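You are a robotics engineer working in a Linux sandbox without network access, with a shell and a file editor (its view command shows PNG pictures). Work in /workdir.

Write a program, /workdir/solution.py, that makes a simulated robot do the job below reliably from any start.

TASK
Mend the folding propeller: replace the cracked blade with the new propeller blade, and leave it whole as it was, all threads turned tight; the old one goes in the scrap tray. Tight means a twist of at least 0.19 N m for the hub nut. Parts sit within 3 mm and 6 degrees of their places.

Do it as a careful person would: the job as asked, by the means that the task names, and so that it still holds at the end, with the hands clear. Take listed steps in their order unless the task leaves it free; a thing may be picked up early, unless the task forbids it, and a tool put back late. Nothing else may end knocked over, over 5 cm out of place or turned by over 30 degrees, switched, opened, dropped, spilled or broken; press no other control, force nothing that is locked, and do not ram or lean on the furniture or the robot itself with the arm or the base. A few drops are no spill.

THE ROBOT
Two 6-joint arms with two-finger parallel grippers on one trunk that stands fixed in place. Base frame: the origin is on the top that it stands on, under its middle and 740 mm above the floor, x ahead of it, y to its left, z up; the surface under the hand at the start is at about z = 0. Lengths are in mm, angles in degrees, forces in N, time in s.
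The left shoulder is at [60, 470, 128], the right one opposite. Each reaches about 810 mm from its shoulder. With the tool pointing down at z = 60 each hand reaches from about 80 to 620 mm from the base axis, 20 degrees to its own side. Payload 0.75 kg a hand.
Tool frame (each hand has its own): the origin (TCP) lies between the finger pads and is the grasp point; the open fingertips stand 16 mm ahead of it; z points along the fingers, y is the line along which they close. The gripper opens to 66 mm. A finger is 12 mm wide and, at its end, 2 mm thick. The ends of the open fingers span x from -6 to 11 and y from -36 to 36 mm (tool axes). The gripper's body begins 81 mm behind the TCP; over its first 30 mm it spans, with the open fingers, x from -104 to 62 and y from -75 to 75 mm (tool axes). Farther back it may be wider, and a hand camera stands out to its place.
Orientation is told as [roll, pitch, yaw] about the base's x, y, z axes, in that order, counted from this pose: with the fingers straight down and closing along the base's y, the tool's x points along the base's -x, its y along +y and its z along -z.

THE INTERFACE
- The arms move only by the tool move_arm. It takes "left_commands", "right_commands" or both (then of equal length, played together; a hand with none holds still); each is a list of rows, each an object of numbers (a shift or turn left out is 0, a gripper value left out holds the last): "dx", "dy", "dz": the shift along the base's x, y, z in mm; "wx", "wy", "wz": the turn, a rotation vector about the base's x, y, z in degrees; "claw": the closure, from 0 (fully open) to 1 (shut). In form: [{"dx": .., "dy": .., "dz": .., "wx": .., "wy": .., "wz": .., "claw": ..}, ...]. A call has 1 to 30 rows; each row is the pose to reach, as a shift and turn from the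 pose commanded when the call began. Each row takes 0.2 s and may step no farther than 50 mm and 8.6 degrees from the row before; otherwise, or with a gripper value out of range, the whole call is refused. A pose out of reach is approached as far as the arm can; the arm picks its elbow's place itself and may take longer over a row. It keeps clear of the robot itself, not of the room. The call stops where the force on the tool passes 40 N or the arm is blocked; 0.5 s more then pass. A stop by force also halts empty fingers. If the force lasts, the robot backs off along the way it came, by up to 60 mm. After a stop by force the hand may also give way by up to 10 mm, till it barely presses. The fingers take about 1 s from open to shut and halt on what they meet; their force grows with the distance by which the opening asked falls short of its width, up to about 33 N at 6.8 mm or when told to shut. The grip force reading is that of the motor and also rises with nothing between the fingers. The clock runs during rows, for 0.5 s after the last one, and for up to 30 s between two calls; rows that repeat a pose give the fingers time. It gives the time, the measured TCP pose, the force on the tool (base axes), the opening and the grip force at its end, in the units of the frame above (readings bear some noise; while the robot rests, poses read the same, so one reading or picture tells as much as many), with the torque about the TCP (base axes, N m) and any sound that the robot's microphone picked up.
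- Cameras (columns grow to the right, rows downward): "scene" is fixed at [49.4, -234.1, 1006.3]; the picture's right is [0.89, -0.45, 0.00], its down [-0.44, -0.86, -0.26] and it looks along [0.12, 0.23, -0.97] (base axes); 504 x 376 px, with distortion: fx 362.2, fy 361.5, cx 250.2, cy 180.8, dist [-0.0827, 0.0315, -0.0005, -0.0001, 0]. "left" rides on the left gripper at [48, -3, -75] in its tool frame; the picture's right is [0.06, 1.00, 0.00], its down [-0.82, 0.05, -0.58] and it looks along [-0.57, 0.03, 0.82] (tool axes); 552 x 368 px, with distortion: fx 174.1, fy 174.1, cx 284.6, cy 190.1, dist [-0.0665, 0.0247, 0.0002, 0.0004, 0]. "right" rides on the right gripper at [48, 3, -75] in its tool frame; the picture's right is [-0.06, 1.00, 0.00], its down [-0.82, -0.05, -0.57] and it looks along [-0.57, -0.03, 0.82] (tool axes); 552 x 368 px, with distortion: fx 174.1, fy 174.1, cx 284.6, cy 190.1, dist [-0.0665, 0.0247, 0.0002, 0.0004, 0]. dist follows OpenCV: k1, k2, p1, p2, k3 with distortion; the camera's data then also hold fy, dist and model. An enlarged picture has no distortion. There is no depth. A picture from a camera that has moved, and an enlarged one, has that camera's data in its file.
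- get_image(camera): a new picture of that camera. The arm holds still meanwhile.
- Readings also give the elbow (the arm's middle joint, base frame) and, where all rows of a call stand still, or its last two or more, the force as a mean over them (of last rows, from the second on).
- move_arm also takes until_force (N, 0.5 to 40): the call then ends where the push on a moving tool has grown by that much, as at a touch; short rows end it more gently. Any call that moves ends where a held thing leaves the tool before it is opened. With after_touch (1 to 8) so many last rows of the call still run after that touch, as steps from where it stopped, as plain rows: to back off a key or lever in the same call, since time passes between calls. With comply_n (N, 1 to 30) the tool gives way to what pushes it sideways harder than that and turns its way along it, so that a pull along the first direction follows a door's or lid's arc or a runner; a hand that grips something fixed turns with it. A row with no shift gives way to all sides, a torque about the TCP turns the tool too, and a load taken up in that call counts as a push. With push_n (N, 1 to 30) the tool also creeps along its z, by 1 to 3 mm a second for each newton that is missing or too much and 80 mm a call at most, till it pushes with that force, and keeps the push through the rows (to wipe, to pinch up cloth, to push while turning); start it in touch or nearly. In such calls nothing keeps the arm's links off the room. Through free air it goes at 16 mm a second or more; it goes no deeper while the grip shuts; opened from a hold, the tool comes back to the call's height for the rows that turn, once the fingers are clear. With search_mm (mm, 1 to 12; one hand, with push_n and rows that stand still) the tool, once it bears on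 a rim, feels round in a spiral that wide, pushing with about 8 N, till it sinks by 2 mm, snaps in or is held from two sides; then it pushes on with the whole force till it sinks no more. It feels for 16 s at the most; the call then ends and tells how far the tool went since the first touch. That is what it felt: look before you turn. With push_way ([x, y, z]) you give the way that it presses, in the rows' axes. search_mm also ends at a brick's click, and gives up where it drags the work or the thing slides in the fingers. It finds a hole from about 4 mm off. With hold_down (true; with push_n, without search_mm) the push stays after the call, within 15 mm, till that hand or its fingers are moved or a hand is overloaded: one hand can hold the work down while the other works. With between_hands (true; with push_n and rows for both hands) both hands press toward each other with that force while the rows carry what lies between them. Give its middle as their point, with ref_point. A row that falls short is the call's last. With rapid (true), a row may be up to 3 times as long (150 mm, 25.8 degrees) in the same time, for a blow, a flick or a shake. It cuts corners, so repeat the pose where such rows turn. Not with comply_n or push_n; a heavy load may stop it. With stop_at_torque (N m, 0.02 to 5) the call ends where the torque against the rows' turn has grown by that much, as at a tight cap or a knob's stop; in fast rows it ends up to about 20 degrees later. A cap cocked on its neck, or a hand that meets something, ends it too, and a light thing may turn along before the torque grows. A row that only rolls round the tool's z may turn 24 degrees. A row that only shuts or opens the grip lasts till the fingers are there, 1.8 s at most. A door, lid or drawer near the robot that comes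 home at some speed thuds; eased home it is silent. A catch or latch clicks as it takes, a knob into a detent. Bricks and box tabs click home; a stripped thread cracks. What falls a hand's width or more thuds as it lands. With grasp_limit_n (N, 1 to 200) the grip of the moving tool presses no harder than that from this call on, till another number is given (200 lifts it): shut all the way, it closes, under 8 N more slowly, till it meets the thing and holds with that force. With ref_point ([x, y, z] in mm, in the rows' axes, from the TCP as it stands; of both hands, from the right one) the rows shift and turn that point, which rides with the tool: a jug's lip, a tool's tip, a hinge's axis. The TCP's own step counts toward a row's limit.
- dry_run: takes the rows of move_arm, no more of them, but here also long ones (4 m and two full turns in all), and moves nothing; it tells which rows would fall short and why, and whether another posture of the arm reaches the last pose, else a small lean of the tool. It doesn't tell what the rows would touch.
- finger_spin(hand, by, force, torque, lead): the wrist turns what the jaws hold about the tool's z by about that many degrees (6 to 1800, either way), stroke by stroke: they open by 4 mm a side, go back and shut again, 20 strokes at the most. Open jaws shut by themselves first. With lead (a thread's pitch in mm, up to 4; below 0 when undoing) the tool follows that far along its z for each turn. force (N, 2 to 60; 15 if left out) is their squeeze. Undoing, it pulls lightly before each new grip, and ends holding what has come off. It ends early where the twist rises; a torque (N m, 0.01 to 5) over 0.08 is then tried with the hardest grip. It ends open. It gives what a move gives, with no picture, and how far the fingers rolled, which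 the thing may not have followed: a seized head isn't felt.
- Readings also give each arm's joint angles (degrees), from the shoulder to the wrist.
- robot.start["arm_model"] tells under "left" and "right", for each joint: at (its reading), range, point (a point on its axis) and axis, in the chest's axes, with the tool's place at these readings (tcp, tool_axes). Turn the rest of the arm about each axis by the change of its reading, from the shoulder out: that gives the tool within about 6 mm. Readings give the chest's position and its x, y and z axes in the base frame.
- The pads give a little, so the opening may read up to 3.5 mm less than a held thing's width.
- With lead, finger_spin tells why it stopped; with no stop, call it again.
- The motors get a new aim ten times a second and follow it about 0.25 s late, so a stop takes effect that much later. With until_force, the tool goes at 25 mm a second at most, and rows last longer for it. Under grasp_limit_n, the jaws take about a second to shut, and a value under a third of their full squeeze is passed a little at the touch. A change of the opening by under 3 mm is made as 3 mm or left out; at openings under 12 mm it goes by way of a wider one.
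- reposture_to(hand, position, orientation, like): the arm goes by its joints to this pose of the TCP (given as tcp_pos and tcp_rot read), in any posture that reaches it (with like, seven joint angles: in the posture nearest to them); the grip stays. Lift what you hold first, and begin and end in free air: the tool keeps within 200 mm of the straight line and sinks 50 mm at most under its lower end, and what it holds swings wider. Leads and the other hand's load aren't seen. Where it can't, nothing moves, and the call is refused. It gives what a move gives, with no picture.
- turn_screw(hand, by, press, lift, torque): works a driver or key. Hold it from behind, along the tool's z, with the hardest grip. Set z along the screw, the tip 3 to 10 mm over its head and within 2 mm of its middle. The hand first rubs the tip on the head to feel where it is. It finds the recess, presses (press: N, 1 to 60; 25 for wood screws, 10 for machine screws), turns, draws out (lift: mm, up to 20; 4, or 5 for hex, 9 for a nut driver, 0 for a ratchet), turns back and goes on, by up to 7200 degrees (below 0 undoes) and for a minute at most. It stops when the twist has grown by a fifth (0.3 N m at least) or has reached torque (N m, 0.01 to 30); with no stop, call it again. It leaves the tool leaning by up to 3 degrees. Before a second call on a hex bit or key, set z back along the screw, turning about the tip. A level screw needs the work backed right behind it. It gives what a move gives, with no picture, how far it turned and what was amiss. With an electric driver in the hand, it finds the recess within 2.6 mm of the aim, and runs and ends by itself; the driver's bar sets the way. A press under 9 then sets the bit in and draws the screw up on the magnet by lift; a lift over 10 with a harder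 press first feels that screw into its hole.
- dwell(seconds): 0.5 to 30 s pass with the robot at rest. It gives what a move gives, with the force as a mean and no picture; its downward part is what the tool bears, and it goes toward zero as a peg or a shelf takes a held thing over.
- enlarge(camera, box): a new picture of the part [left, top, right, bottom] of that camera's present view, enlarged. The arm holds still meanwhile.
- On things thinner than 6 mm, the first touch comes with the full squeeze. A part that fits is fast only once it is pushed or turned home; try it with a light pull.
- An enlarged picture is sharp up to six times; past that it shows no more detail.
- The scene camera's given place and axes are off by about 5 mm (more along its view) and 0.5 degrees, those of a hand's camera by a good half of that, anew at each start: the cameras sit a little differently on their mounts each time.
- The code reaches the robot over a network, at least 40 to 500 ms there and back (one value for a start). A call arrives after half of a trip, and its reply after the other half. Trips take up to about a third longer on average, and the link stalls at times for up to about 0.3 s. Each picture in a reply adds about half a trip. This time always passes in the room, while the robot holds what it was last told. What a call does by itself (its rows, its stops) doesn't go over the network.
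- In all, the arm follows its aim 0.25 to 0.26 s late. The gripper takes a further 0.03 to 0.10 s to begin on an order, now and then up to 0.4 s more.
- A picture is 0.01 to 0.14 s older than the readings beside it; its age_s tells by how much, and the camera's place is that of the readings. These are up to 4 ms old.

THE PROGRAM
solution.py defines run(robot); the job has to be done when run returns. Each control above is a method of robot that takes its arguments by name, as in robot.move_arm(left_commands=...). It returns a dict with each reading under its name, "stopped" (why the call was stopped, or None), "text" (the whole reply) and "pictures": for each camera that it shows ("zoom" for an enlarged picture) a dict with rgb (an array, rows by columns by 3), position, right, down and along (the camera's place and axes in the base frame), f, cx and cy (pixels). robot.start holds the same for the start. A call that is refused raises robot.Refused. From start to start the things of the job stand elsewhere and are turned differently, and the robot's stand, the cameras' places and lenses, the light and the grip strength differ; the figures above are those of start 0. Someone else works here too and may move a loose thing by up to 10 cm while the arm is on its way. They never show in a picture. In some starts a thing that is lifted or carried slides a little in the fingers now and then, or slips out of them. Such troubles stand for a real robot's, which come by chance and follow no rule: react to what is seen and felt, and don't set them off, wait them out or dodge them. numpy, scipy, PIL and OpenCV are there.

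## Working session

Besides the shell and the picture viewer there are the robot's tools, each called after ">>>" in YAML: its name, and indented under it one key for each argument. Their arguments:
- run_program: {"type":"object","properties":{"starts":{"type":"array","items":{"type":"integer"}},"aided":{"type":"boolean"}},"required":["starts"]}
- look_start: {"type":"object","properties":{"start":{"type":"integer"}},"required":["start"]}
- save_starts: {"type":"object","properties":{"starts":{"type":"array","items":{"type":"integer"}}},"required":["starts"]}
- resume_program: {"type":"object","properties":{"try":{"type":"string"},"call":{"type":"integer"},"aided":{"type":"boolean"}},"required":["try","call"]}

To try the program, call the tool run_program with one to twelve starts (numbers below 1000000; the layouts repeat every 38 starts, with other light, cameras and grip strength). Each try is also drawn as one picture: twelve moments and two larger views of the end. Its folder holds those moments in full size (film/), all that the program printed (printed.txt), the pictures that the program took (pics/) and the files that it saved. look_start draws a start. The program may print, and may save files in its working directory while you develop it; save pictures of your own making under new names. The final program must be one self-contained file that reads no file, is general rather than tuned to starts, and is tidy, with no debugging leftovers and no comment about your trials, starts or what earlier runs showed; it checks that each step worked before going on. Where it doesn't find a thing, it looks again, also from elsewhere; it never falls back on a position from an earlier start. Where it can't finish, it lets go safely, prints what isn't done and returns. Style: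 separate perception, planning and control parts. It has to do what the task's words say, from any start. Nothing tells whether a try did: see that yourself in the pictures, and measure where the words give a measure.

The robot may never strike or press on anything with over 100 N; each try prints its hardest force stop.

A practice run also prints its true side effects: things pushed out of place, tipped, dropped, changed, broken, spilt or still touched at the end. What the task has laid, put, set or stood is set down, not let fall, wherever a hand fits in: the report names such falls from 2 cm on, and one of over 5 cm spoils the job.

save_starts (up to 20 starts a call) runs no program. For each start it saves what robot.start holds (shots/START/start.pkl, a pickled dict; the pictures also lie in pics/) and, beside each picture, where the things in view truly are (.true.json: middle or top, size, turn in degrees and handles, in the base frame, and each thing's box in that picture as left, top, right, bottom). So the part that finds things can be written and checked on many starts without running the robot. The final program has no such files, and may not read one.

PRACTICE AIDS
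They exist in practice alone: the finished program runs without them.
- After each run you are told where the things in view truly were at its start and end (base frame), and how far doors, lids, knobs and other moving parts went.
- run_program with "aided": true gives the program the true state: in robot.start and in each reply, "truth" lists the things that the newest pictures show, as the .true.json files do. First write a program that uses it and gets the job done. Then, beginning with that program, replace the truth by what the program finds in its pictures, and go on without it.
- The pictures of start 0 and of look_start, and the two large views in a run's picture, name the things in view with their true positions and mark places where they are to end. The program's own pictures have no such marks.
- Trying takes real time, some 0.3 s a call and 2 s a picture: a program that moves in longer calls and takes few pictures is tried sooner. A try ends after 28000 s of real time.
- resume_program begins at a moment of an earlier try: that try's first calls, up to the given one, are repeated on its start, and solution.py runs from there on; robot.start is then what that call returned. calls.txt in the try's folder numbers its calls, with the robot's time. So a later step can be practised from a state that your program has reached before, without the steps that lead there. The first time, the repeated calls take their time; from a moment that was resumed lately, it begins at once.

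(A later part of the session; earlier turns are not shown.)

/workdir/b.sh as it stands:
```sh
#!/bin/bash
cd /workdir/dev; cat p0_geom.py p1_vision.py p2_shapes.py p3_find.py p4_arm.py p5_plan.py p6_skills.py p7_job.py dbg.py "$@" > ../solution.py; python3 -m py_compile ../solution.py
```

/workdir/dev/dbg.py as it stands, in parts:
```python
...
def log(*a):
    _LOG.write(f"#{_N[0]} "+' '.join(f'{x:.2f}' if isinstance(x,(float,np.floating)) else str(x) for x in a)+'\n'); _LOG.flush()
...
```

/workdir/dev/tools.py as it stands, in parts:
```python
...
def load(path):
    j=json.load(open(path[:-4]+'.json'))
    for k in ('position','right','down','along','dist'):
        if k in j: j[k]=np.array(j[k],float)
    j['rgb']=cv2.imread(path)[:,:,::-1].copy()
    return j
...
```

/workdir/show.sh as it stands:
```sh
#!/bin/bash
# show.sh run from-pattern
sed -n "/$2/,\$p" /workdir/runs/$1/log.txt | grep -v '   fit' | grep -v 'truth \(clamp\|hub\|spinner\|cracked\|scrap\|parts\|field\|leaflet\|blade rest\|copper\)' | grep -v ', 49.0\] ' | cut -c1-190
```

>>> run_program:
  starts: [130,131,132,133,134,135,136,137,138,139,140,141]
  aided: true

```text
start 130: the program ran to its end; ended at 800 s after 503 calls; force stops 0; side effects: none; picture: runs/046_start130/film.png
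truly, at the start (base frame, mm): propeller blade middle [241.0, 269.0, 28.0], turned 22.0 degrees; propeller blade middle [215.0, 103.0, 49.0], turned 90.0 degrees; clamp bar middle [215.0, 0.0, 57.0], turned -90.0 degrees; spinner middle [215.0, 0.0, 85.0], turned -90.0 degrees; cracked blade middle [215.0, -103.0, 49.0], turned -90.0 degrees; scrap tray top [171.0, -297.0, 4.0], turned -118.0 degrees; leaflet middle [547.0, 22.0, 133.0], turned -86.0 degrees; blade rest middle [239.0, 268.0, 12.0], turned -68.0 degrees; scrap tray middle [171.0, -297.0, 14.0], turned -118.0 degrees; parts bin middle [550.0, 340.0, 30.0], turned -90.0 degrees; copper link middle [-20.0, -200.0, 8.0], turned -90.0 degrees; field case middle [570.0, -430.0, 38.0], turned -90.0 degrees
truly, at the end (base frame, mm): propeller blade middle [215.0, -102.0, 49.0], turned -90.0 degrees; propeller blade middle [215.0, 103.0, 49.0], turned 90.0 degrees; clamp bar middle [216.0, 0.0, 57.0], turned -90.0 degrees; spinner middle [215.0, 0.0, 85.0], turned -90.0 degrees; cracked blade middle [171.0, -299.0, 8.0], turned 152.0 degrees; scrap tray top [171.0, -297.0, 4.0], turned -118.0 degrees; blade rest middle [239.0, 268.0, 12.0], turned -68.0 degrees; field case middle [570.0, -430.0, 38.0], turned -90.0 degrees; parts bin middle [550.0, 510.0, 30.0], turned -90.0 degrees; scrap tray middle [171.0, -297.0, 14.0], turned -118.0 degrees; parts bin middle [550.0, 340.0, 30.0], turned -90.0 degrees
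Could not fit the clamp bar: the left arm did not get there: stopped in row 5 (left hand): the held thing left the tool; the commanded pose is now the measured one.
The propeller is mended.

start 131: the program ran to its end; ended at 720 s after 480 calls; force stops 0; side effects: none; picture: runs/046_start131/film.png
truly, at the start (base frame, mm): propeller blade middle [243.0, 364.0, 28.0], turned 37.0 degrees; propeller blade middle [215.0, 153.0, 49.0], turned 90.0 degrees; clamp bar middle [215.0, 50.0, 57.0], turned -90.0 degrees; spinner middle [215.0, 50.0, 85.0], turned -90.0 degrees; cracked blade middle [215.0, -53.0, 49.0], turned -90.0 degrees; scrap tray top [203.0, -288.0, 4.0], turned -123.0 degrees; leaflet middle [560.0, 15.0, 133.0], turned -97.0 degrees; blade rest middle [241.0, 363.0, 12.0], turned -53.0 degrees; scrap tray middle [203.0, -288.0, 14.0], turned -123.0 degrees; parts bin middle [550.0, 390.0, 30.0], turned -90.0 degrees; field case middle [570.0, -380.0, 38.0], turned -90.0 degrees
truly, at the end (base frame, mm): propeller blade middle [215.0, -53.0, 49.0], turned -90.0 degrees; propeller blade middle [215.0, 153.0, 49.0], turned 90.0 degrees; clamp bar middle [216.0, 50.0, 57.0], turned -90.0 degrees; spinner middle [215.0, 50.0, 85.0], turned -90.0 degrees; cracked blade middle [210.0, -283.0, 8.0], turned -33.0 degrees; scrap tray top [203.0, -288.0, 4.0], turned -123.0 degrees; blade rest middle [241.0, 363.0, 12.0], turned -53.0 degrees; field case middle [570.0, -380.0, 38.0], turned -90.0 degrees; scrap tray middle [203.0, -288.0, 14.0], turned -123.0 degrees; parts bin middle [550.0, 390.0, 30.0], turned -90.0 degrees; parts bin middle [550.0, 560.0, 30.0], turned -90.0 degrees
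The propeller is mended.

start 132: the program ran to its end; ended at 665 s after 471 calls; force stops 0; side effects: none; picture: runs/046_start132/film.png
truly, at the start (base frame, mm): propeller blade middle [308.0, 436.0, 28.0], turned 13.0 degrees; propeller blade middle [215.0, 203.0, 49.0], turned 90.0 degrees; clamp bar middle [215.0, 100.0, 57.0], turned -90.0 degrees; spinner middle [215.0, 100.0, 85.0], turned -90.0 degrees; cracked blade middle [215.0, -3.0, 49.0], turned -90.0 degrees; scrap tray top [213.0, -131.0, 4.0], turned -114.0 degrees; field case middle [570.0, -330.0, 38.0], turned -90.0 degrees; blade rest middle [306.0, 435.0, 12.0], turned -77.0 degrees; parts bin middle [550.0, 440.0, 30.0], turned -90.0 degrees; leaflet middle [476.0, 96.0, 133.0], turned -83.0 degrees; scrap tray middle [213.0, -131.0, 14.0], turned -114.0 degrees; parts bin middle [550.0, 610.0, 30.0], turned -90.0 degrees
truly, at the end (base frame, mm): propeller blade middle [215.0, -3.0, 49.0], turned -90.0 degrees; propeller blade middle [215.0, 203.0, 49.0], turned 90.0 degrees; clamp bar middle [215.0, 100.0, 57.0], turned -90.0 degrees; spinner middle [215.0, 100.0, 85.0], turned -91.0 degrees; cracked blade middle [210.0, -128.0, 8.0], turned 156.0 degrees; scrap tray top [213.0, -131.0, 4.0], turned -114.0 degrees; blade rest middle [306.0, 435.0, 12.0], turned -77.0 degrees; parts bin middle [550.0, 440.0, 30.0], turned -90.0 degrees; field case middle [570.0, -330.0, 38.0], turned -90.0 degrees; parts bin middle [550.0, 610.0, 30.0], turned -90.0 degrees; scrap tray middle [213.0, -131.0, 14.0], turned -114.0 degrees; leaflet middle [476.0, 96.0, 133.0], turned -83.0 degrees
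The propeller is mended.

start 133: the program ran to its end; ended at 630 s after 475 calls; force stops 0; side effects: none; picture: runs/046_start133/film.png
truly, at the start (base frame, mm): propeller blade middle [257.0, 375.0, 28.0], turned 1.0 degrees; propeller blade middle [165.0, 203.0, 49.0], turned 90.0 degrees; clamp bar middle [165.0, 100.0, 57.0], turned -90.0 degrees; spinner middle [165.0, 100.0, 85.0], turned -90.0 degrees; cracked blade middle [165.0, -3.0, 49.0], turned -90.0 degrees; scrap tray top [196.0, -237.0, 4.0], turned -81.0 degrees; field case middle [520.0, -330.0, 38.0], turned -90.0 degrees; blade rest middle [255.0, 375.0, 12.0], turned -89.0 degrees; parts bin middle [500.0, 440.0, 30.0], turned -90.0 degrees; parts bin middle [500.0, 610.0, 30.0], turned -90.0 degrees; scrap tray middle [196.0, -237.0, 14.0], turned -81.0 degrees; leaflet middle [506.0, 84.0, 133.0], turned -87.0 degrees
truly, at the end (base frame, mm): propeller blade middle [165.0, -3.0, 49.0], turned -90.0 degrees; propeller blade middle [165.0, 203.0, 49.0], turned 90.0 degrees; clamp bar middle [166.0, 100.0, 57.0], turned -90.0 degrees; spinner middle [165.0, 100.0, 85.0], turned -90.0 degrees; cracked blade middle [195.0, -237.0, 8.0], turned -171.0 degrees; scrap tray top [196.0, -237.0, 4.0], turned -81.0 degrees; blade rest middle [255.0, 375.0, 12.0], turned -89.0 degrees; parts bin middle [500.0, 440.0, 30.0], turned -90.0 degrees; parts bin middle [500.0, 610.0, 30.0], turned -90.0 degrees; field case middle [520.0, -330.0, 38.0], turned -90.0 degrees; scrap tray middle [196.0, -237.0, 14.0], turned -81.0 degrees
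Could not fit the clamp bar: the left arm did not get there: stopped in row 5 (left hand): the held thing left the tool; the commanded pose is now the measured one.
The propeller is mended.

start 134: the program ran to its end; ended at 688 s after 453 calls; force stops 0; side effects: none; picture: runs/046_start134/film.png
truly, at the start (base frame, mm): propeller blade middle [187.0, 342.0, 28.0], turned 17.0 degrees; propeller blade middle [215.0, 153.0, 49.0], turned 90.0 degrees; clamp bar middle [215.0, 50.0, 57.0], turned -90.0 degrees; spinner middle [215.0, 50.0, 85.0], turned -90.0 degrees; cracked blade middle [215.0, -53.0, 49.0], turned -90.0 degrees; scrap tray top [219.0, -286.0, 4.0], turned -105.0 degrees; leaflet middle [468.0, 44.0, 133.0], turned -104.0 degrees; blade rest middle [185.0, 342.0, 12.0], turned -73.0 degrees; scrap tray middle [219.0, -286.0, 14.0], turned -105.0 degrees; parts bin middle [550.0, 390.0, 30.0], turned -90.0 degrees; field case middle [570.0, -380.0, 38.0], turned -90.0 degrees; copper link middle [-20.0, -150.0, 8.0], turned -90.0 degrees; parts bin middle [550.0, 560.0, 30.0], turned -90.0 degrees
truly, at the end (base frame, mm): propeller blade middle [215.0, -53.0, 49.0], turned -90.0 degrees; propeller blade middle [215.0, 152.0, 49.0], turned 90.0 degrees; clamp bar middle [216.0, 50.0, 57.0], turned -90.0 degrees; spinner middle [215.0, 50.0, 85.0], turned -91.0 degrees; cracked blade middle [220.0, -282.0, 8.0], turned 165.0 degrees; scrap tray top [219.0, -286.0, 4.0], turned -105.0 degrees; blade rest middle [185.0, 342.0, 12.0], turned -73.0 degrees; scrap tray middle [219.0, -286.0, 14.0], turned -105.0 degrees; parts bin middle [550.0, 390.0, 30.0], turned -90.0 degrees; parts bin middle [550.0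, 560.0, 30.0], turned -90.0 degrees; field case middle [570.0, -380.0, 38.0], turned -90.0 degrees
The propeller is mended.

start 135: the program ran to its end; ended at 760 s after 467 calls; force stops 0; side effects: none; picture: runs/046_start135/film.png
truly, at the start (base frame, mm): propeller blade middle [201.0, 331.0, 28.0], turned 24.0 degrees; propeller blade middle [165.0, 103.0, 49.0], turned 90.0 degrees; clamp bar middle [165.0, 0.0, 57.0], turned -90.0 degrees; spinner middle [165.0, 0.0, 85.0], turned -90.0 degrees; cracked blade middle [165.0, -103.0, 49.0], turned -90.0 degrees; scrap tray top [169.0, -260.0, 4.0], turned -78.0 degrees; leaflet middle [434.0, 3.0, 133.0], turned -82.0 degrees; scrap tray middle [169.0, -260.0, 14.0], turned -78.0 degrees; blade rest middle [199.0, 331.0, 12.0], turned -66.0 degrees; parts bin middle [500.0, 340.0, 30.0], turned -90.0 degrees; field case middle [520.0, -430.0, 38.0], turned -90.0 degrees
truly, at the end (base frame, mm): propeller blade middle [165.0, -103.0, 49.0], turned -90.0 degrees; propeller blade middle [165.0, 102.0, 49.0], turned 90.0 degrees; clamp bar middle [165.0, -1.0, 57.0], turned -90.0 degrees; spinner middle [165.0, 0.0, 85.0], turned -90.0 degrees; cracked blade middle [166.0, -259.0, 8.0], turned -168.0 degrees; scrap tray top [169.0, -260.0, 4.0], turned -78.0 degrees; field case middle [520.0, -430.0, 38.0], turned -90.0 degrees; parts bin middle [500.0, 510.0, 30.0], turned -90.0 degrees; parts bin middle [500.0, 340.0, 30.0], turned -90.0 degrees; blade rest middle [199.0, 331.0, 12.0], turned -66.0 degrees; scrap tray middle [169.0, -260.0, 14.0], turned -78.0 degrees
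The propeller is mended.

start 136: the program ran to its end; ended at 837 s after 461 calls; force stops 0; side effects: none; picture: runs/046_start136/film.png
truly, at the start (base frame, mm): propeller blade middle [167.0, 231.0, 28.0], turned -15.0 degrees; propeller blade middle [215.0, 53.0, 49.0], turned 90.0 degrees; clamp bar middle [215.0, -50.0, 57.0], turned -90.0 degrees; spinner middle [215.0, -50.0, 85.0], turned -90.0 degrees; cracked blade middle [215.0, -153.0, 49.0], turned -90.0 degrees; scrap tray top [295.0, -371.0, 4.0], turned -61.0 degrees; leaflet middle [574.0, -17.0, 133.0], turned -101.0 degrees; scrap tray middle [295.0, -371.0, 14.0], turned -61.0 degrees; blade rest middle [165.0, 232.0, 12.0], turned -105.0 degrees; field case middle [570.0, -480.0, 38.0], turned -90.0 degrees; parts bin middle [550.0, 290.0, 30.0], turned -90.0 degrees
truly, at the end (base frame, mm): propeller blade middle [215.0, -153.0, 49.0], turned -90.0 degrees; propeller blade middle [215.0, 53.0, 49.0], turned 90.0 degrees; clamp bar middle [216.0, -50.0, 57.0], turned -90.0 degrees; hub nut middle [215.0, -50.0, 69.0], turned -139.0 degrees; spinner middle [215.0, -50.0, 85.0], turned -91.0 degrees; cracked blade middle [296.0, -367.0, 8.0], turned -152.0 degrees; scrap tray top [295.0, -371.0, 4.0], turned -61.0 degrees; scrap tray middle [295.0, -371.0, 14.0], turned -61.0 degrees; field case middle [570.0, -480.0, 38.0], turned -90.0 degrees; parts bin middle [550.0, 460.0, 30.0], turned -90.0 degrees; parts bin middle [550.0, 290.0, 30.0], turned -90.0 degrees; blade rest middle [165.0, 232.0, 12.0], turned -105.0 degrees
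The propeller is mended.

start 137: the program ran to its end; ended at 617 s after 501 calls; force stops 0; side effects: none; picture: runs/046_start137/film.png
truly, at the start (base frame, mm): propeller blade middle [210.0, 275.0, 28.0], turned 34.0 degrees; propeller blade middle [165.0, 103.0, 49.0], turned 90.0 degrees; clamp bar middle [165.0, 0.0, 57.0], turned -90.0 degrees; spinner middle [165.0, 0.0, 85.0], turned -90.0 degrees; cracked blade middle [165.0, -103.0, 49.0], turned -90.0 degrees; scrap tray top [151.0, -243.0, 4.0], turned -64.0 degrees; leaflet middle [517.0, 24.0, 133.0], turned -82.0 degrees; blade rest middle [208.0, 274.0, 12.0], turned -56.0 degrees; scrap tray middle [151.0, -243.0, 14.0], turned -64.0 degrees; parts bin middle [500.0, 340.0, 30.0], turned -90.0 degrees; field case middle [520.0, -430.0, 38.0], turned -90.0 degrees
truly, at the end (base frame, mm): propeller blade middle [165.0, -103.0, 49.0], turned -90.0 degrees; propeller blade middle [165.0, 103.0, 49.0], turned 90.0 degrees; clamp bar middle [165.0, 0.0, 57.0], turned -91.0 degrees; spinner middle [165.0, 0.0, 85.0], turned -78.0 degrees; cracked blade middle [147.0, -238.0, 8.0], turned -154.0 degrees; scrap tray top [151.0, -243.0, 4.0], turned -64.0 degrees; field case middle [520.0, -430.0, 38.0], turned -90.0 degrees; parts bin middle [500.0, 340.0, 30.0], turned -90.0 degrees; blade rest middle [208.0, 274.0, 12.0], turned -56.0 degrees; scrap tray middle [151.0, -243.0, 14.0], turned -64.0 degrees
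Could not fit the new blade: the new blade does not go down to its seat.
The propeller is mended.

start 138: the program ran to its end; ended at 791 s after 486 calls; force stops 0; side effects: none; picture: runs/046_start138/film.png
truly, at the start (base frame, mm): propeller blade middle [227.0, 340.0, 28.0], turned 38.0 degrees; propeller blade middle [215.0, 153.0, 49.0], turned 90.0 degrees; clamp bar middle [215.0, 50.0, 57.0], turned -90.0 degrees; spinner middle [215.0, 50.0, 85.0], turned -90.0 degrees; cracked blade middle [215.0, -53.0, 49.0], turned -90.0 degrees; scrap tray top [202.0, -266.0, 4.0], turned -118.0 degrees; parts bin middle [550.0, 390.0, 30.0], turned -90.0 degrees; blade rest middle [225.0, 339.0, 12.0], turned -52.0 degrees; leaflet middle [554.0, 74.0, 133.0], turned -80.0 degrees; scrap tray middle [202.0, -266.0, 14.0], turned -118.0 degrees; parts bin middle [550.0, 560.0, 30.0], turned -90.0 degrees; copper link middle [-20.0, -150.0, 8.0], turned -90.0 degrees
truly, at the end (base frame, mm): propeller blade middle [215.0, -53.0, 49.0], turned -90.0 degrees; propeller blade middle [215.0, 153.0, 49.0], turned 90.0 degrees; clamp bar middle [215.0, 50.0, 57.0], turned -90.0 degrees; spinner middle [215.0, 50.0, 85.0], turned -90.0 degrees; cracked blade middle [206.0, -262.0, 8.0], turned -29.0 degrees; scrap tray top [202.0, -265.0, 4.0], turned -118.0 degrees; blade rest middle [225.0, 339.0, 12.0], turned -52.0 degrees; parts bin middle [550.0, 560.0, 30.0], turned -90.0 degrees; field case middle [570.0, -380.0, 38.0], turned -90.0 degrees; parts bin middle [550.0, 390.0, 30.0], turned -90.0 degrees; scrap tray middle [202.0, -265.0, 14.0], turned -118.0 degrees
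The propeller is mended.

start 139: the program ran to its end; ended at 667 s after 522 calls; force stops 0; side effects: none; picture: runs/046_start139/film.png
truly, at the start (base frame, mm): propeller blade middle [163.0, 308.0, 28.0], turned 24.0 degrees; propeller blade middle [215.0, 103.0, 49.0], turned 90.0 degrees; clamp bar middle [215.0, 0.0, 57.0], turned -90.0 degrees; spinner middle [215.0, 0.0, 85.0], turned -90.0 degrees; cracked blade middle [215.0, -103.0, 49.0], turned -90.0 degrees; scrap tray top [202.0, -215.0, 4.0], turned -97.0 degrees; scrap tray middle [202.0, -215.0, 14.0], turned -97.0 degrees; leaflet middle [558.0, 12.0, 133.0], turned -100.0 degrees; blade rest middle [161.0, 308.0, 12.0], turned -66.0 degrees; parts bin middle [550.0, 340.0, 30.0], turned -90.0 degrees; copper link middle [-20.0, -200.0, 8.0], turned -90.0 degrees
truly, at the end (base frame, mm): propeller blade middle [215.0, -102.0, 49.0], turned -90.0 degrees; propeller blade middle [215.0, 103.0, 49.0], turned 90.0 degrees; clamp bar middle [216.0, 0.0, 57.0], turned -90.0 degrees; spinner middle [215.0, 0.0, 85.0], turned -102.0 degrees; cracked blade middle [205.0, -210.0, 8.0], turned -8.0 degrees; scrap tray top [202.0, -215.0, 4.0], turned -97.0 degrees; field case middle [570.0, -430.0, 38.0], turned -90.0 degrees; parts bin middle [550.0, 510.0, 30.0], turned -90.0 degrees; blade rest middle [161.0, 308.0, 12.0], turned -66.0 degrees; parts bin middle [550.0, 340.0, 30.0], turned -90.0 degrees; scrap tray middle [202.0, -215.0, 14.0], turned -97.0 degrees
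The propeller is mended.

start 140: the program ran to its end; ended at 675 s after 431 calls; force stops 0; side effects: none; picture: runs/046_start140/film.png
truly, at the start (base frame, mm): propeller blade middle [247.0, 288.0, 28.0], turned 3.0 degrees; propeller blade middle [215.0, 153.0, 49.0], turned 90.0 degrees; clamp bar middle [215.0, 50.0, 57.0], turned -90.0 degrees; spinner middle [215.0, 50.0, 85.0], turned -90.0 degrees; cracked blade middle [215.0, -53.0, 49.0], turned -90.0 degrees; scrap tray top [305.0, -289.0, 4.0], turned -84.0 degrees; leaflet middle [514.0, 40.0, 133.0], turned -83.0 degrees; blade rest middle [245.0, 288.0, 12.0], turned -87.0 degrees; scrap tray middle [305.0, -289.0, 14.0], turned -84.0 degrees; parts bin middle [550.0, 390.0, 30.0], turned -90.0 degrees; field case middle [570.0, -380.0, 38.0], turned -90.0 degrees; copper link middle [-20.0, -150.0, 8.0], turned -90.0 degrees
truly, at the end (base frame, mm): propeller blade middle [215.0, -53.0, 49.0], turned -90.0 degrees; propeller blade middle [215.0, 153.0, 49.0], turned 90.0 degrees; clamp bar middle [216.0, 49.0, 57.0], turned -90.0 degrees; spinner middle [215.0, 50.0, 85.0], turned -91.0 degrees; cracked blade middle [305.0, -282.0, 8.0], turned -174.0 degrees; scrap tray top [305.0, -289.0, 4.0], turned -84.0 degrees; scrap tray middle [305.0, -289.0, 14.0], turned -84.0 degrees; parts bin middle [550.0, 560.0, 30.0], turned -90.0 degrees; blade rest middle [245.0, 288.0, 12.0], turned -87.0 degrees; parts bin middle [550.0, 390.0, 30.0], turned -90.0 degrees; field case middle [570.0, -380.0, 38.0], turned -90.0 degrees
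The propeller is mended.

start 141: the program ran to its end; ended at 683 s after 468 calls; force stops 0; side effects: none; picture: runs/046_start141/film.png
truly, at the start (base frame, mm): propeller blade middle [277.0, 382.0, 28.0], turned 5.0 degrees; propeller blade middle [215.0, 153.0, 49.0], turned 90.0 degrees; clamp bar middle [215.0, 50.0, 57.0], turned -90.0 degrees; spinner middle [215.0, 50.0, 85.0], turned -90.0 degrees; cracked blade middle [215.0, -53.0, 49.0], turned -90.0 degrees; scrap tray top [305.0, -270.0, 4.0], turned -82.0 degrees; leaflet middle [431.0, 50.0, 133.0], turned -102.0 degrees; blade rest middle [275.0, 382.0, 12.0], turned -85.0 degrees; scrap tray middle [305.0, -270.0, 14.0], turned -82.0 degrees; parts bin middle [550.0, 390.0, 30.0], turned -90.0 degrees; copper link middle [-20.0, -150.0, 8.0], turned -90.0 degrees
truly, at the end (base frame, mm): propeller blade middle [215.0, -53.0, 49.0], turned -90.0 degrees; propeller blade middle [215.0, 153.0, 49.0], turned 90.0 degrees; clamp bar middle [215.0, 50.0, 57.0], turned -90.0 degrees; spinner middle [215.0, 50.0, 85.0], turned -90.0 degrees; cracked blade middle [307.0, -266.0, 8.0], turned 8.0 degrees; scrap tray top [305.0, -270.0, 4.0], turned -82.0 degrees; blade rest middle [275.0, 382.0, 12.0], turned -85.0 degrees; scrap tray middle [305.0, -270.0, 14.0], turned -82.0 degrees; field case middle [570.0, -380.0, 38.0], turned -90.0 degrees; parts bin middle [550.0, 390.0, 30.0], turned -90.0 degrees; parts bin middle [550.0, 560.0, 30.0], turned -90.0 degrees
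The propeller is mended.
```

```bash
cd /workdir; cat > /tmp/end.py <<'E'
import pickle,sys,glob,re
for d in sorted(glob.glob(f'/workdir/runs/{sys.argv[1]}_start*')):
    R=pickle.load(open(d+'/rec.pkl','rb')); last={}
    mx=0
    for n,(name,kw,r) in enumerate(R):
        for s in ('left','right'):
            f=r.get(s+'_force')
            if f: mx=max(mx,sum(v*v for v in f)**.5)
        for t in r.get('truth') or []:
            if 'centre' in t and any(k in t['name'] for k in ('propeller','cracked','clamp','nut','spinner')):
                k=t['name']
                if k=='propeller blade': k+=('R' if t['yaw']<0 else 'L')
                last[k]=(t['tilt'],t['centre'][2])
    tw=[l.split('twists')[1].split('w')[0] for l in open(d+'/log.txt') if 'twists' in l]
    tw=[max(map(float,re.findall(r'-?\d+\.\d*',x))) for x in tw]
    print(d[-12:],{k[:4]+k[-1]:v for k,v in last.items()},tw,round(mx))
E
python3 /tmp/end.py 046; python3 /tmp/end.py 045; ./show.sh 046_start137 'fit the new blade' | head -70
```

```text
046_start130 {'propL': (0, 49.0), 'clamr': (0, 57.0), 'spinr': (0, 85.0), 'crace': (0, 8.0), 'hub t': (0, 69.0), 'propR': (0, 49.0)} [0.08, 0.36] 25
046_start131 {'propL': (0, 49.0), 'clamr': (0, 57.0), 'spinr': (0, 85.0), 'crace': (0, 8.0), 'hub t': (0, 69.0), 'propR': (0, 49.0)} [0.13, 0.1, 0.22, 0.41, 0.47] 23
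046_start132 {'propL': (0, 49.0), 'clamr': (0, 57.0), 'spinr': (0, 85.0), 'crace': (0, 8.0), 'hub t': (0, 69.0), 'propR': (0, 49.0)} [0.14, 0.37] 32
046_start133 {'propL': (0, 49.0), 'clamr': (0, 57.0), 'spinr': (0, 85.0), 'crace': (0, 8.0), 'hub t': (0, 69.0), 'propR': (0, 49.0)} [0.14, 0.35, 0.36] 30
046_start134 {'propL': (0, 49.0), 'clamr': (0, 57.0), 'spinr': (0, 85.0), 'crace': (0, 8.0), 'hub t': (0, 69.0), 'propR': (0, 49.0)} [0.16, 0.17, 0.34, 0.47] 23
046_start135 {'propL': (0, 49.0), 'clamr': (0, 57.0), 'spinr': (0, 85.0), 'crace': (0, 8.0), 'hub t': (0, 69.0), 'propR': (0, 49.0)} [0.07, 0.41] 27
046_start136 {'propR': (0, 49.0), 'propL': (0, 49.0), 'clamr': (0, 57.0), 'spinr': (0, 85.0), 'crace': (0, 8.0), 'hub t': (0, 69.0)} [0.29, 0.37] 30
046_start137 {'propL': (0, 49.0), 'clamr': (0, 57.0), 'spinr': (0, 85.0), 'crace': (0, 8.0), 'hub t': (0, 69.0), 'propR': (0, 49.0)} [0.14, 0.41] 34
046_start138 {'propL': (0, 49.0), 'clamr': (0, 57.0), 'spinr': (0, 85.0), 'crace': (0, 8.0), 'hub t': (0, 69.0), 'propR': (0, 49.0)} [0.1, 0.41] 25
046_start139 {'propL': (0, 49.0), 'clamr': (0, 57.0), 'spinr': (0, 85.0), 'crace': (0, 8.0), 'hub t': (0, 69.0), 'propR': (0, 49.0)} [0.14, 0.36] 30
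046_start140 {'propL': (0, 49.0), 'clamr': (0, 57.0), 'spinr': (0, 85.0), 'crace': (0, 8.0), 'hub t': (0, 69.0), 'propR': (0, 49.0)} [0.13, 0.36] 24
046_start141 {'propL': (0, 49.0), 'clamr': (0, 57.0), 'spinr': (0, 85.0), 'crace': (0, 8.0), 'hub t': (0, 69.0), 'propR': (0, 49.0)} [0.11, 0.36] 26
045_start117 {'propR': (0, 28.0), 'propL': (0, 49.0), 'clamr': (0, 5.0), 'spinr': (0, 23.0), 'crace': (0, 8.0), 'hub t': (0, 8.0)} [] 21
045_start118 {'propL': (0, 49.0), 'clamr': (0, 5.0), 'spinr': (0, 23.0), 'crace': (0, 8.0), 'hub t': (0, 8.0)} [] 29
045_start123 {'propR': (0, 28.0), 'propL': (0, 49.0), 'clamr': (0, 5.0), 'spinr': (0, 23.0), 'crace': (0, 8.0), 'hub t': (0, 8.0)} [] 25
045_start124 {'propR': (0, 49.0), 'propL': (0, 49.0), 'clamr': (0, 57.0), 'spinr': (0, 85.0), 'crace': (0, 8.0), 'hub t': (0, 69.0)} [0.12, 0.31, 0.43] 29
045_start125 {'propR': (0, 49.0), 'propL': (0, 49.0), 'clamr': (0, 57.0), 'spinr': (0, 85.0), 'crace': (0, 8.0), 'hub t': (0, 69.0)} [0.13, 0.13, 0.45] 23
045_start127 {'propR': (0, 49.0), 'propL': (0, 49.0), 'clamr': (0, 57.0), 'spinr': (0, 85.0), 'crace': (0, 8.0), 'hub t': (0, 69.0)} [0.13, 0.39] 26
045_start128 {'propR': (0, 49.0), 'propL': (0, 49.0), 'clamr': (0, 57.0), 'spinr': (0, 85.0), 'crace': (0, 8.0), 'hub t': (0, 69.0)} [0.1, 0.34] 25
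045_start129 {'propL': (0, 49.0), 'clamr': (0, 57.0), 'spinr': (0, 85.0), 'crace': (0, 8.0), 'hub t': (0, 69.0), 'propR': (0, 49.0)} [0.11, 0.42] 31
#188 ===== fit the new blade 263.40
#190 find new blade [0.91, 0.9, 0.9, 0.89, 0.49, 0.48]
#190    truth propeller blade [210.0, 275.0, 28.0] 34.00 0
#193 find new blade [0.94, 0.94, 0.93, 0.92, 0.48, 0.45]
#193    truth propeller blade [210.0, 275.0, 28.0] 34.00 0
#193 grip new blade left [20.5  0.  17.5  0.   0.   0. ] [141.16 231.88  23.1   -0.05  -1.11  33.49] 20.01
#196 find new blade [0.91, 0.91, 0.89, 0.88, 0.51, 0.44]
#196    truth propeller blade [210.0, 275.0, 28.0] 34.00 0
#200 close new blade [140.69 231.58  24.97  -0.36   0.89  33.29] [ 0.8   1.26 -0.36 -0.42 -0.26  0.02] 0.95 353 [0.03 0.04 0.22 0.29 0.22 0.05]
#204 shut on new blade left [157.42 243.03  41.3   -0.64   1.14  33.37] F [-0.5, -4.4, -0.6] T [-0.08, -0.09, -0.01] w 16.40 g 33.20 t 294.20
#207 load new blade [19.08 -0.05 17.23  0.15 -0.55 -0.07] [-0.85 -0.05  0.49  0.43 -0.3  -0.16] 0.91 266 [0.03 0.03 0.12 0.3  0.08 0.05]
#210    unsure [-0.3  -0.03  1.02  0.15 -0.98  0.03] 0.62 0.98
#210 load new blade [18.85 -0.05 18.27  0.19 -0.59 -0.07] [-0.23 -0.01  1.04  0.03 -0.04  0.  ] 0.62 181 [0.05 0.03 0.19 0.26 0.29 0.3 ]
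#210 bearing [-0.13  0.21 -0.43  0.18 -0.05  0.13] 0.94 543 [0.03 0.14 0.09 0.21 0.07 0.05]
#213    unsure [-0.02  0.07  0.04 -0.48  0.13  0.12] 0.58 1.00
#213 load new blade [18.86 -0.05 18.22  0.13 -0.59 -0.07] [ 0.01  0.01 -0.05 -0.06  0.    0.  ] 0.58 170 [0.06 0.03 0.19 0.26 0.29 0.3 ]
#213 bearing [-0.19 -0.05  0.04 -0.03  0.03 -0.01] 0.96 546 [0.03 0.12 0.08 0.19 0.07 0.05]
#216    unsure [ 0.    0.02 -0.05 -0.17 -1.   -0.1 ] 0.51 1.09
#216 load new blade [18.93 -0.05 18.14  0.11 -0.67  0.05] [ 0.07 -0.01 -0.08 -0.02 -0.08  0.11] 0.50 145 [0.07 0.03 0.2  0.27 0.28 0.2 ]
#216 bearing [ 0.28  0.23 -0.48  0.14  0.02 -0.04] 0.82 461 [0.03 0.11 0.07 0.18 0.07 0.05]
#225    unsure [-0.15 -0.01  0.08  0.05 -0.79 -0.2 ] 0.57 1.02
#225 load new blade [18.84 -0.05 18.23  0.13 -0.72  0.08] [-0.09  0.    0.09  0.03 -0.05  0.03] 0.55 161 [0.06 0.03 0.2  0.26 0.28 0.19]
#225 bearing [-0.02 -0.34  0.59 -0.15 -0.03 -0.02] 0.96 539 [0.03 0.11 0.07 0.17 0.07 0.05]
#225 line up [ 0.57  0.18 -0.39 -0.15  0.03  0.18]
#228    unsure [ 0.09 -0.09 -2.    0.35  4.84  0.01] 0.53 1.52
#228 load new blade [18.76 -0.11 16.01  0.08 -0.57  0.05] [-0.08 -0.06 -2.22 -0.05  0.15 -0.02] 0.52 148 [0.08 0.04 0.25 0.28 0.3  0.3 ]
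#228 bearing [-0.41  0.1   0.26  0.07  0.01 -0.01] 0.96 531 [0.03 0.11 0.06 0.17 0.07 0.05]
#228 slid left [158.5  -47.44  73.33   0.44   0.42 -90.25] F [0.5, -7.7, 12.9] T [0.51, -0.03, -0.12] w 16.40 g 32.80 t 314.60
#228    miss [-0.66  2.76  2.55  0.16  0.36 -0.08]
#229 pressed left [157.94 -47.42  72.48   0.4   -0.97 -90.44] F [1.2, -13.4, 26.5] T [0.55, 0.0, -0.03] w 16.40 g 33.20 t 317.50
#229    miss [ -0.15   3.13 -11.15   1.55   0.3    0.1 ]
#230 pressed left [158.31 -47.71  71.94   0.18  -1.37 -90.36] F [0.8, -6.4, 33.2] T [0.49, -0.06, -0.11] w 16.50 g 33.40 t 320.10
#230    miss [ -0.43   3.53 -10.49   1.94   0.09   0.03]
#230 TROUBLE the new blade does not go down to its seat 320.10
#230    truth propeller blade [165.0, -106.0, 53.0] -91.00 7
#236 load new blade [19.01  0.32 14.43 -0.36  6.6  -0.22] [ 0.25  0.44 -1.58 -0.43  7.18 -0.25] 0.69 192 [0.09 0.04 0.24 0.49 1.42 0.91]
#236 bearing [ 0.6  -0.02 -0.41  0.09 -0.01 -0.01] 0.98 568 [0.03 0.13 0.1  0.2  0.07 0.05]
#239    unsure [ 0.   -0.01  0.22  0.12  0.52  0.07] 0.69 1.70
#239 load new blade [18.96  0.32 14.82 -0.39  6.64 -0.25] [-0.05  0.    0.39 -0.03  0.03 -0.02] 0.69 190 [0.06 0.04 0.27 0.27 0.3  0.3 ]
#239 bearing [-0.35  0.28  0.17 -0.45 -0.    0.06] 0.93 528 [0.04 0.13 0.08 0.2  0.07 0.05]
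#242    unsure [ 0.03 -0.02 -0.12  0.07  0.94 -0.18] 0.60 1.71
#242 load new blade [18.93  0.31 14.8  -0.39  6.66 -0.27] [-0.03 -0.02 -0.02 -0.    0.02 -0.02] 0.60 166 [0.06 0.04 0.27 0.27 0.3  0.3 ]
#242 bearing [ 0.12 -0.36 -0.08  0.35  0.05 -0.04] 0.96 540 [0.03 0.11 0.07 0.17 0.07 0.05]
#251    unsure [-0.03  0.    0.08  0.1  -0.18  0.08] 0.62 1.82
#251 load new blade [18.88  0.32 15.02 -0.42  6.67 -0.3 ] [-0.05  0.01  0.22 -0.03  0.02 -0.02] 0.61 170 [0.06 0.04 0.3  0.27 0.3  0.3 ]
#251 bearing [-0.13 -0.01  0.15 -0.01 -0.07 -0.07] 0.96 530 [0.04 0.11 0.07 0.17 0.07 0.05]
#251 line up [ 0.35  0.93 -0.43  0.08  0.25 -0.07]
#259    unsure [ 0.12 -0.   -0.41  0.19  0.74  0.05] 0.61 1.81
#259 load new blade [18.93  0.33 14.81 -0.43  6.71 -0.33] [ 0.06  0.01 -0.21 -0.01  0.03 -0.03] 0.61 169 [0.06 0.04 0.28 0.27 0.3  0.3 ]
#259 bearing [-0.15  0.14 -0.03 -0.09  0.08  0.05] 0.96 537 [0.03 0.11 0.07 0.17 0.07 0.05]
#259 line up [ 0.02 -1.26 -1.42 -0.56  0.3  -0.19]
#267    unsure [ 0.04 -0.01 -0.05  0.11  0.54  0.06] 0.58 1.87
#267 load new blade [18.93  0.32 14.88 -0.45  6.74 -0.36] [-0.   -0.01  0.07 -0.02  0.04 -0.03] 0.58 162 [0.06 0.04 0.29 0.27 0.3  0.3 ]
#267 bearing [ 0.06 -0.02 -0.41  0.11 -0.11  0.01] 0.82 451 [0.04 0.12 0.07 0.18 0.08 0.05]
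#267 line up [-0.3   0.81  0.65 -0.2   0.71 -0.13]
#270    unsure [-0.04 -0.04 -0.21  0.23  1.15 -0.23] 0.52 1.85
#270 load new blade [18.81  0.29 14.76 -0.41  6.76 -0.38] [-0.12 -0.03 -0.12  0.04  0.02 -0.03] 0.52 145 [0.08 0.04 0.27 0.28 0.3  0.3 ]
#270 bearing [ 0.13 -0.09  0.41 -0.06 -0.01 -0.01] 0.95 517 [0.04 0.11 0.07 0.17 0.07 0.05]
#270 slid left [157.69 -44.27  73.62  -0.31  -6.88 -90.6 ] F [0.6, -3.1, 5.9] T [0.4, 0.01, 0.0] w 16.50 g 33.00 t 351.10
#270    miss [-0.15  1.55  3.29  0.12  0.05 -0.13]
#271 pressed left [158.08 -42.68  61.93  -0.25  -7.39 -90.4 ] F [0.4, -6.2, 11.6] T [0.5, -0.11, 0.07] w 16.50 g 33.00 t 354.00
#271    miss [-0.5   0.12  0.13  0.63  0.11 -0.34]
#276 bearing [ 0.09  0.24  0.02 -0.09  0.14  0.02] 0.93 552 [0.03 0.1  0.07 0.15 0.06 0.04]
#276 seat new blade (45.0,) [ 0.18 -0.15 43.82 -0.63  0.14 -0.66] 0.65 240
#276 ===== keep the good blade in its place 357.50
#279 bearing [ 0.96 -0.67 -0.15  0.15  0.12  0.14] 0.79 465 [0.07 0.2  0.31 0.19 0.18 0.05]
#281 bearing [-1.01  0.88  0.44 -0.14 -0.28 -0.06] 0.79 689 [0.04 0.14 0.13 0.17 0.07 0.04]
#281 seat good blade (np.float64(45.0), np.float64(51.0), np.float64(57.0)) [-0.   -0.18 44.22 -0.01 -0.1   0.3 ] 0.76 217
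#281 on stand [ 0.07 -0.21 -0.83 -0.19 -0.77  0.37]
#281 ===== fit the clamp bar 361.40
```

```bash
cd /workdir; ./b.sh drop.py
```

```text
(no output)
```

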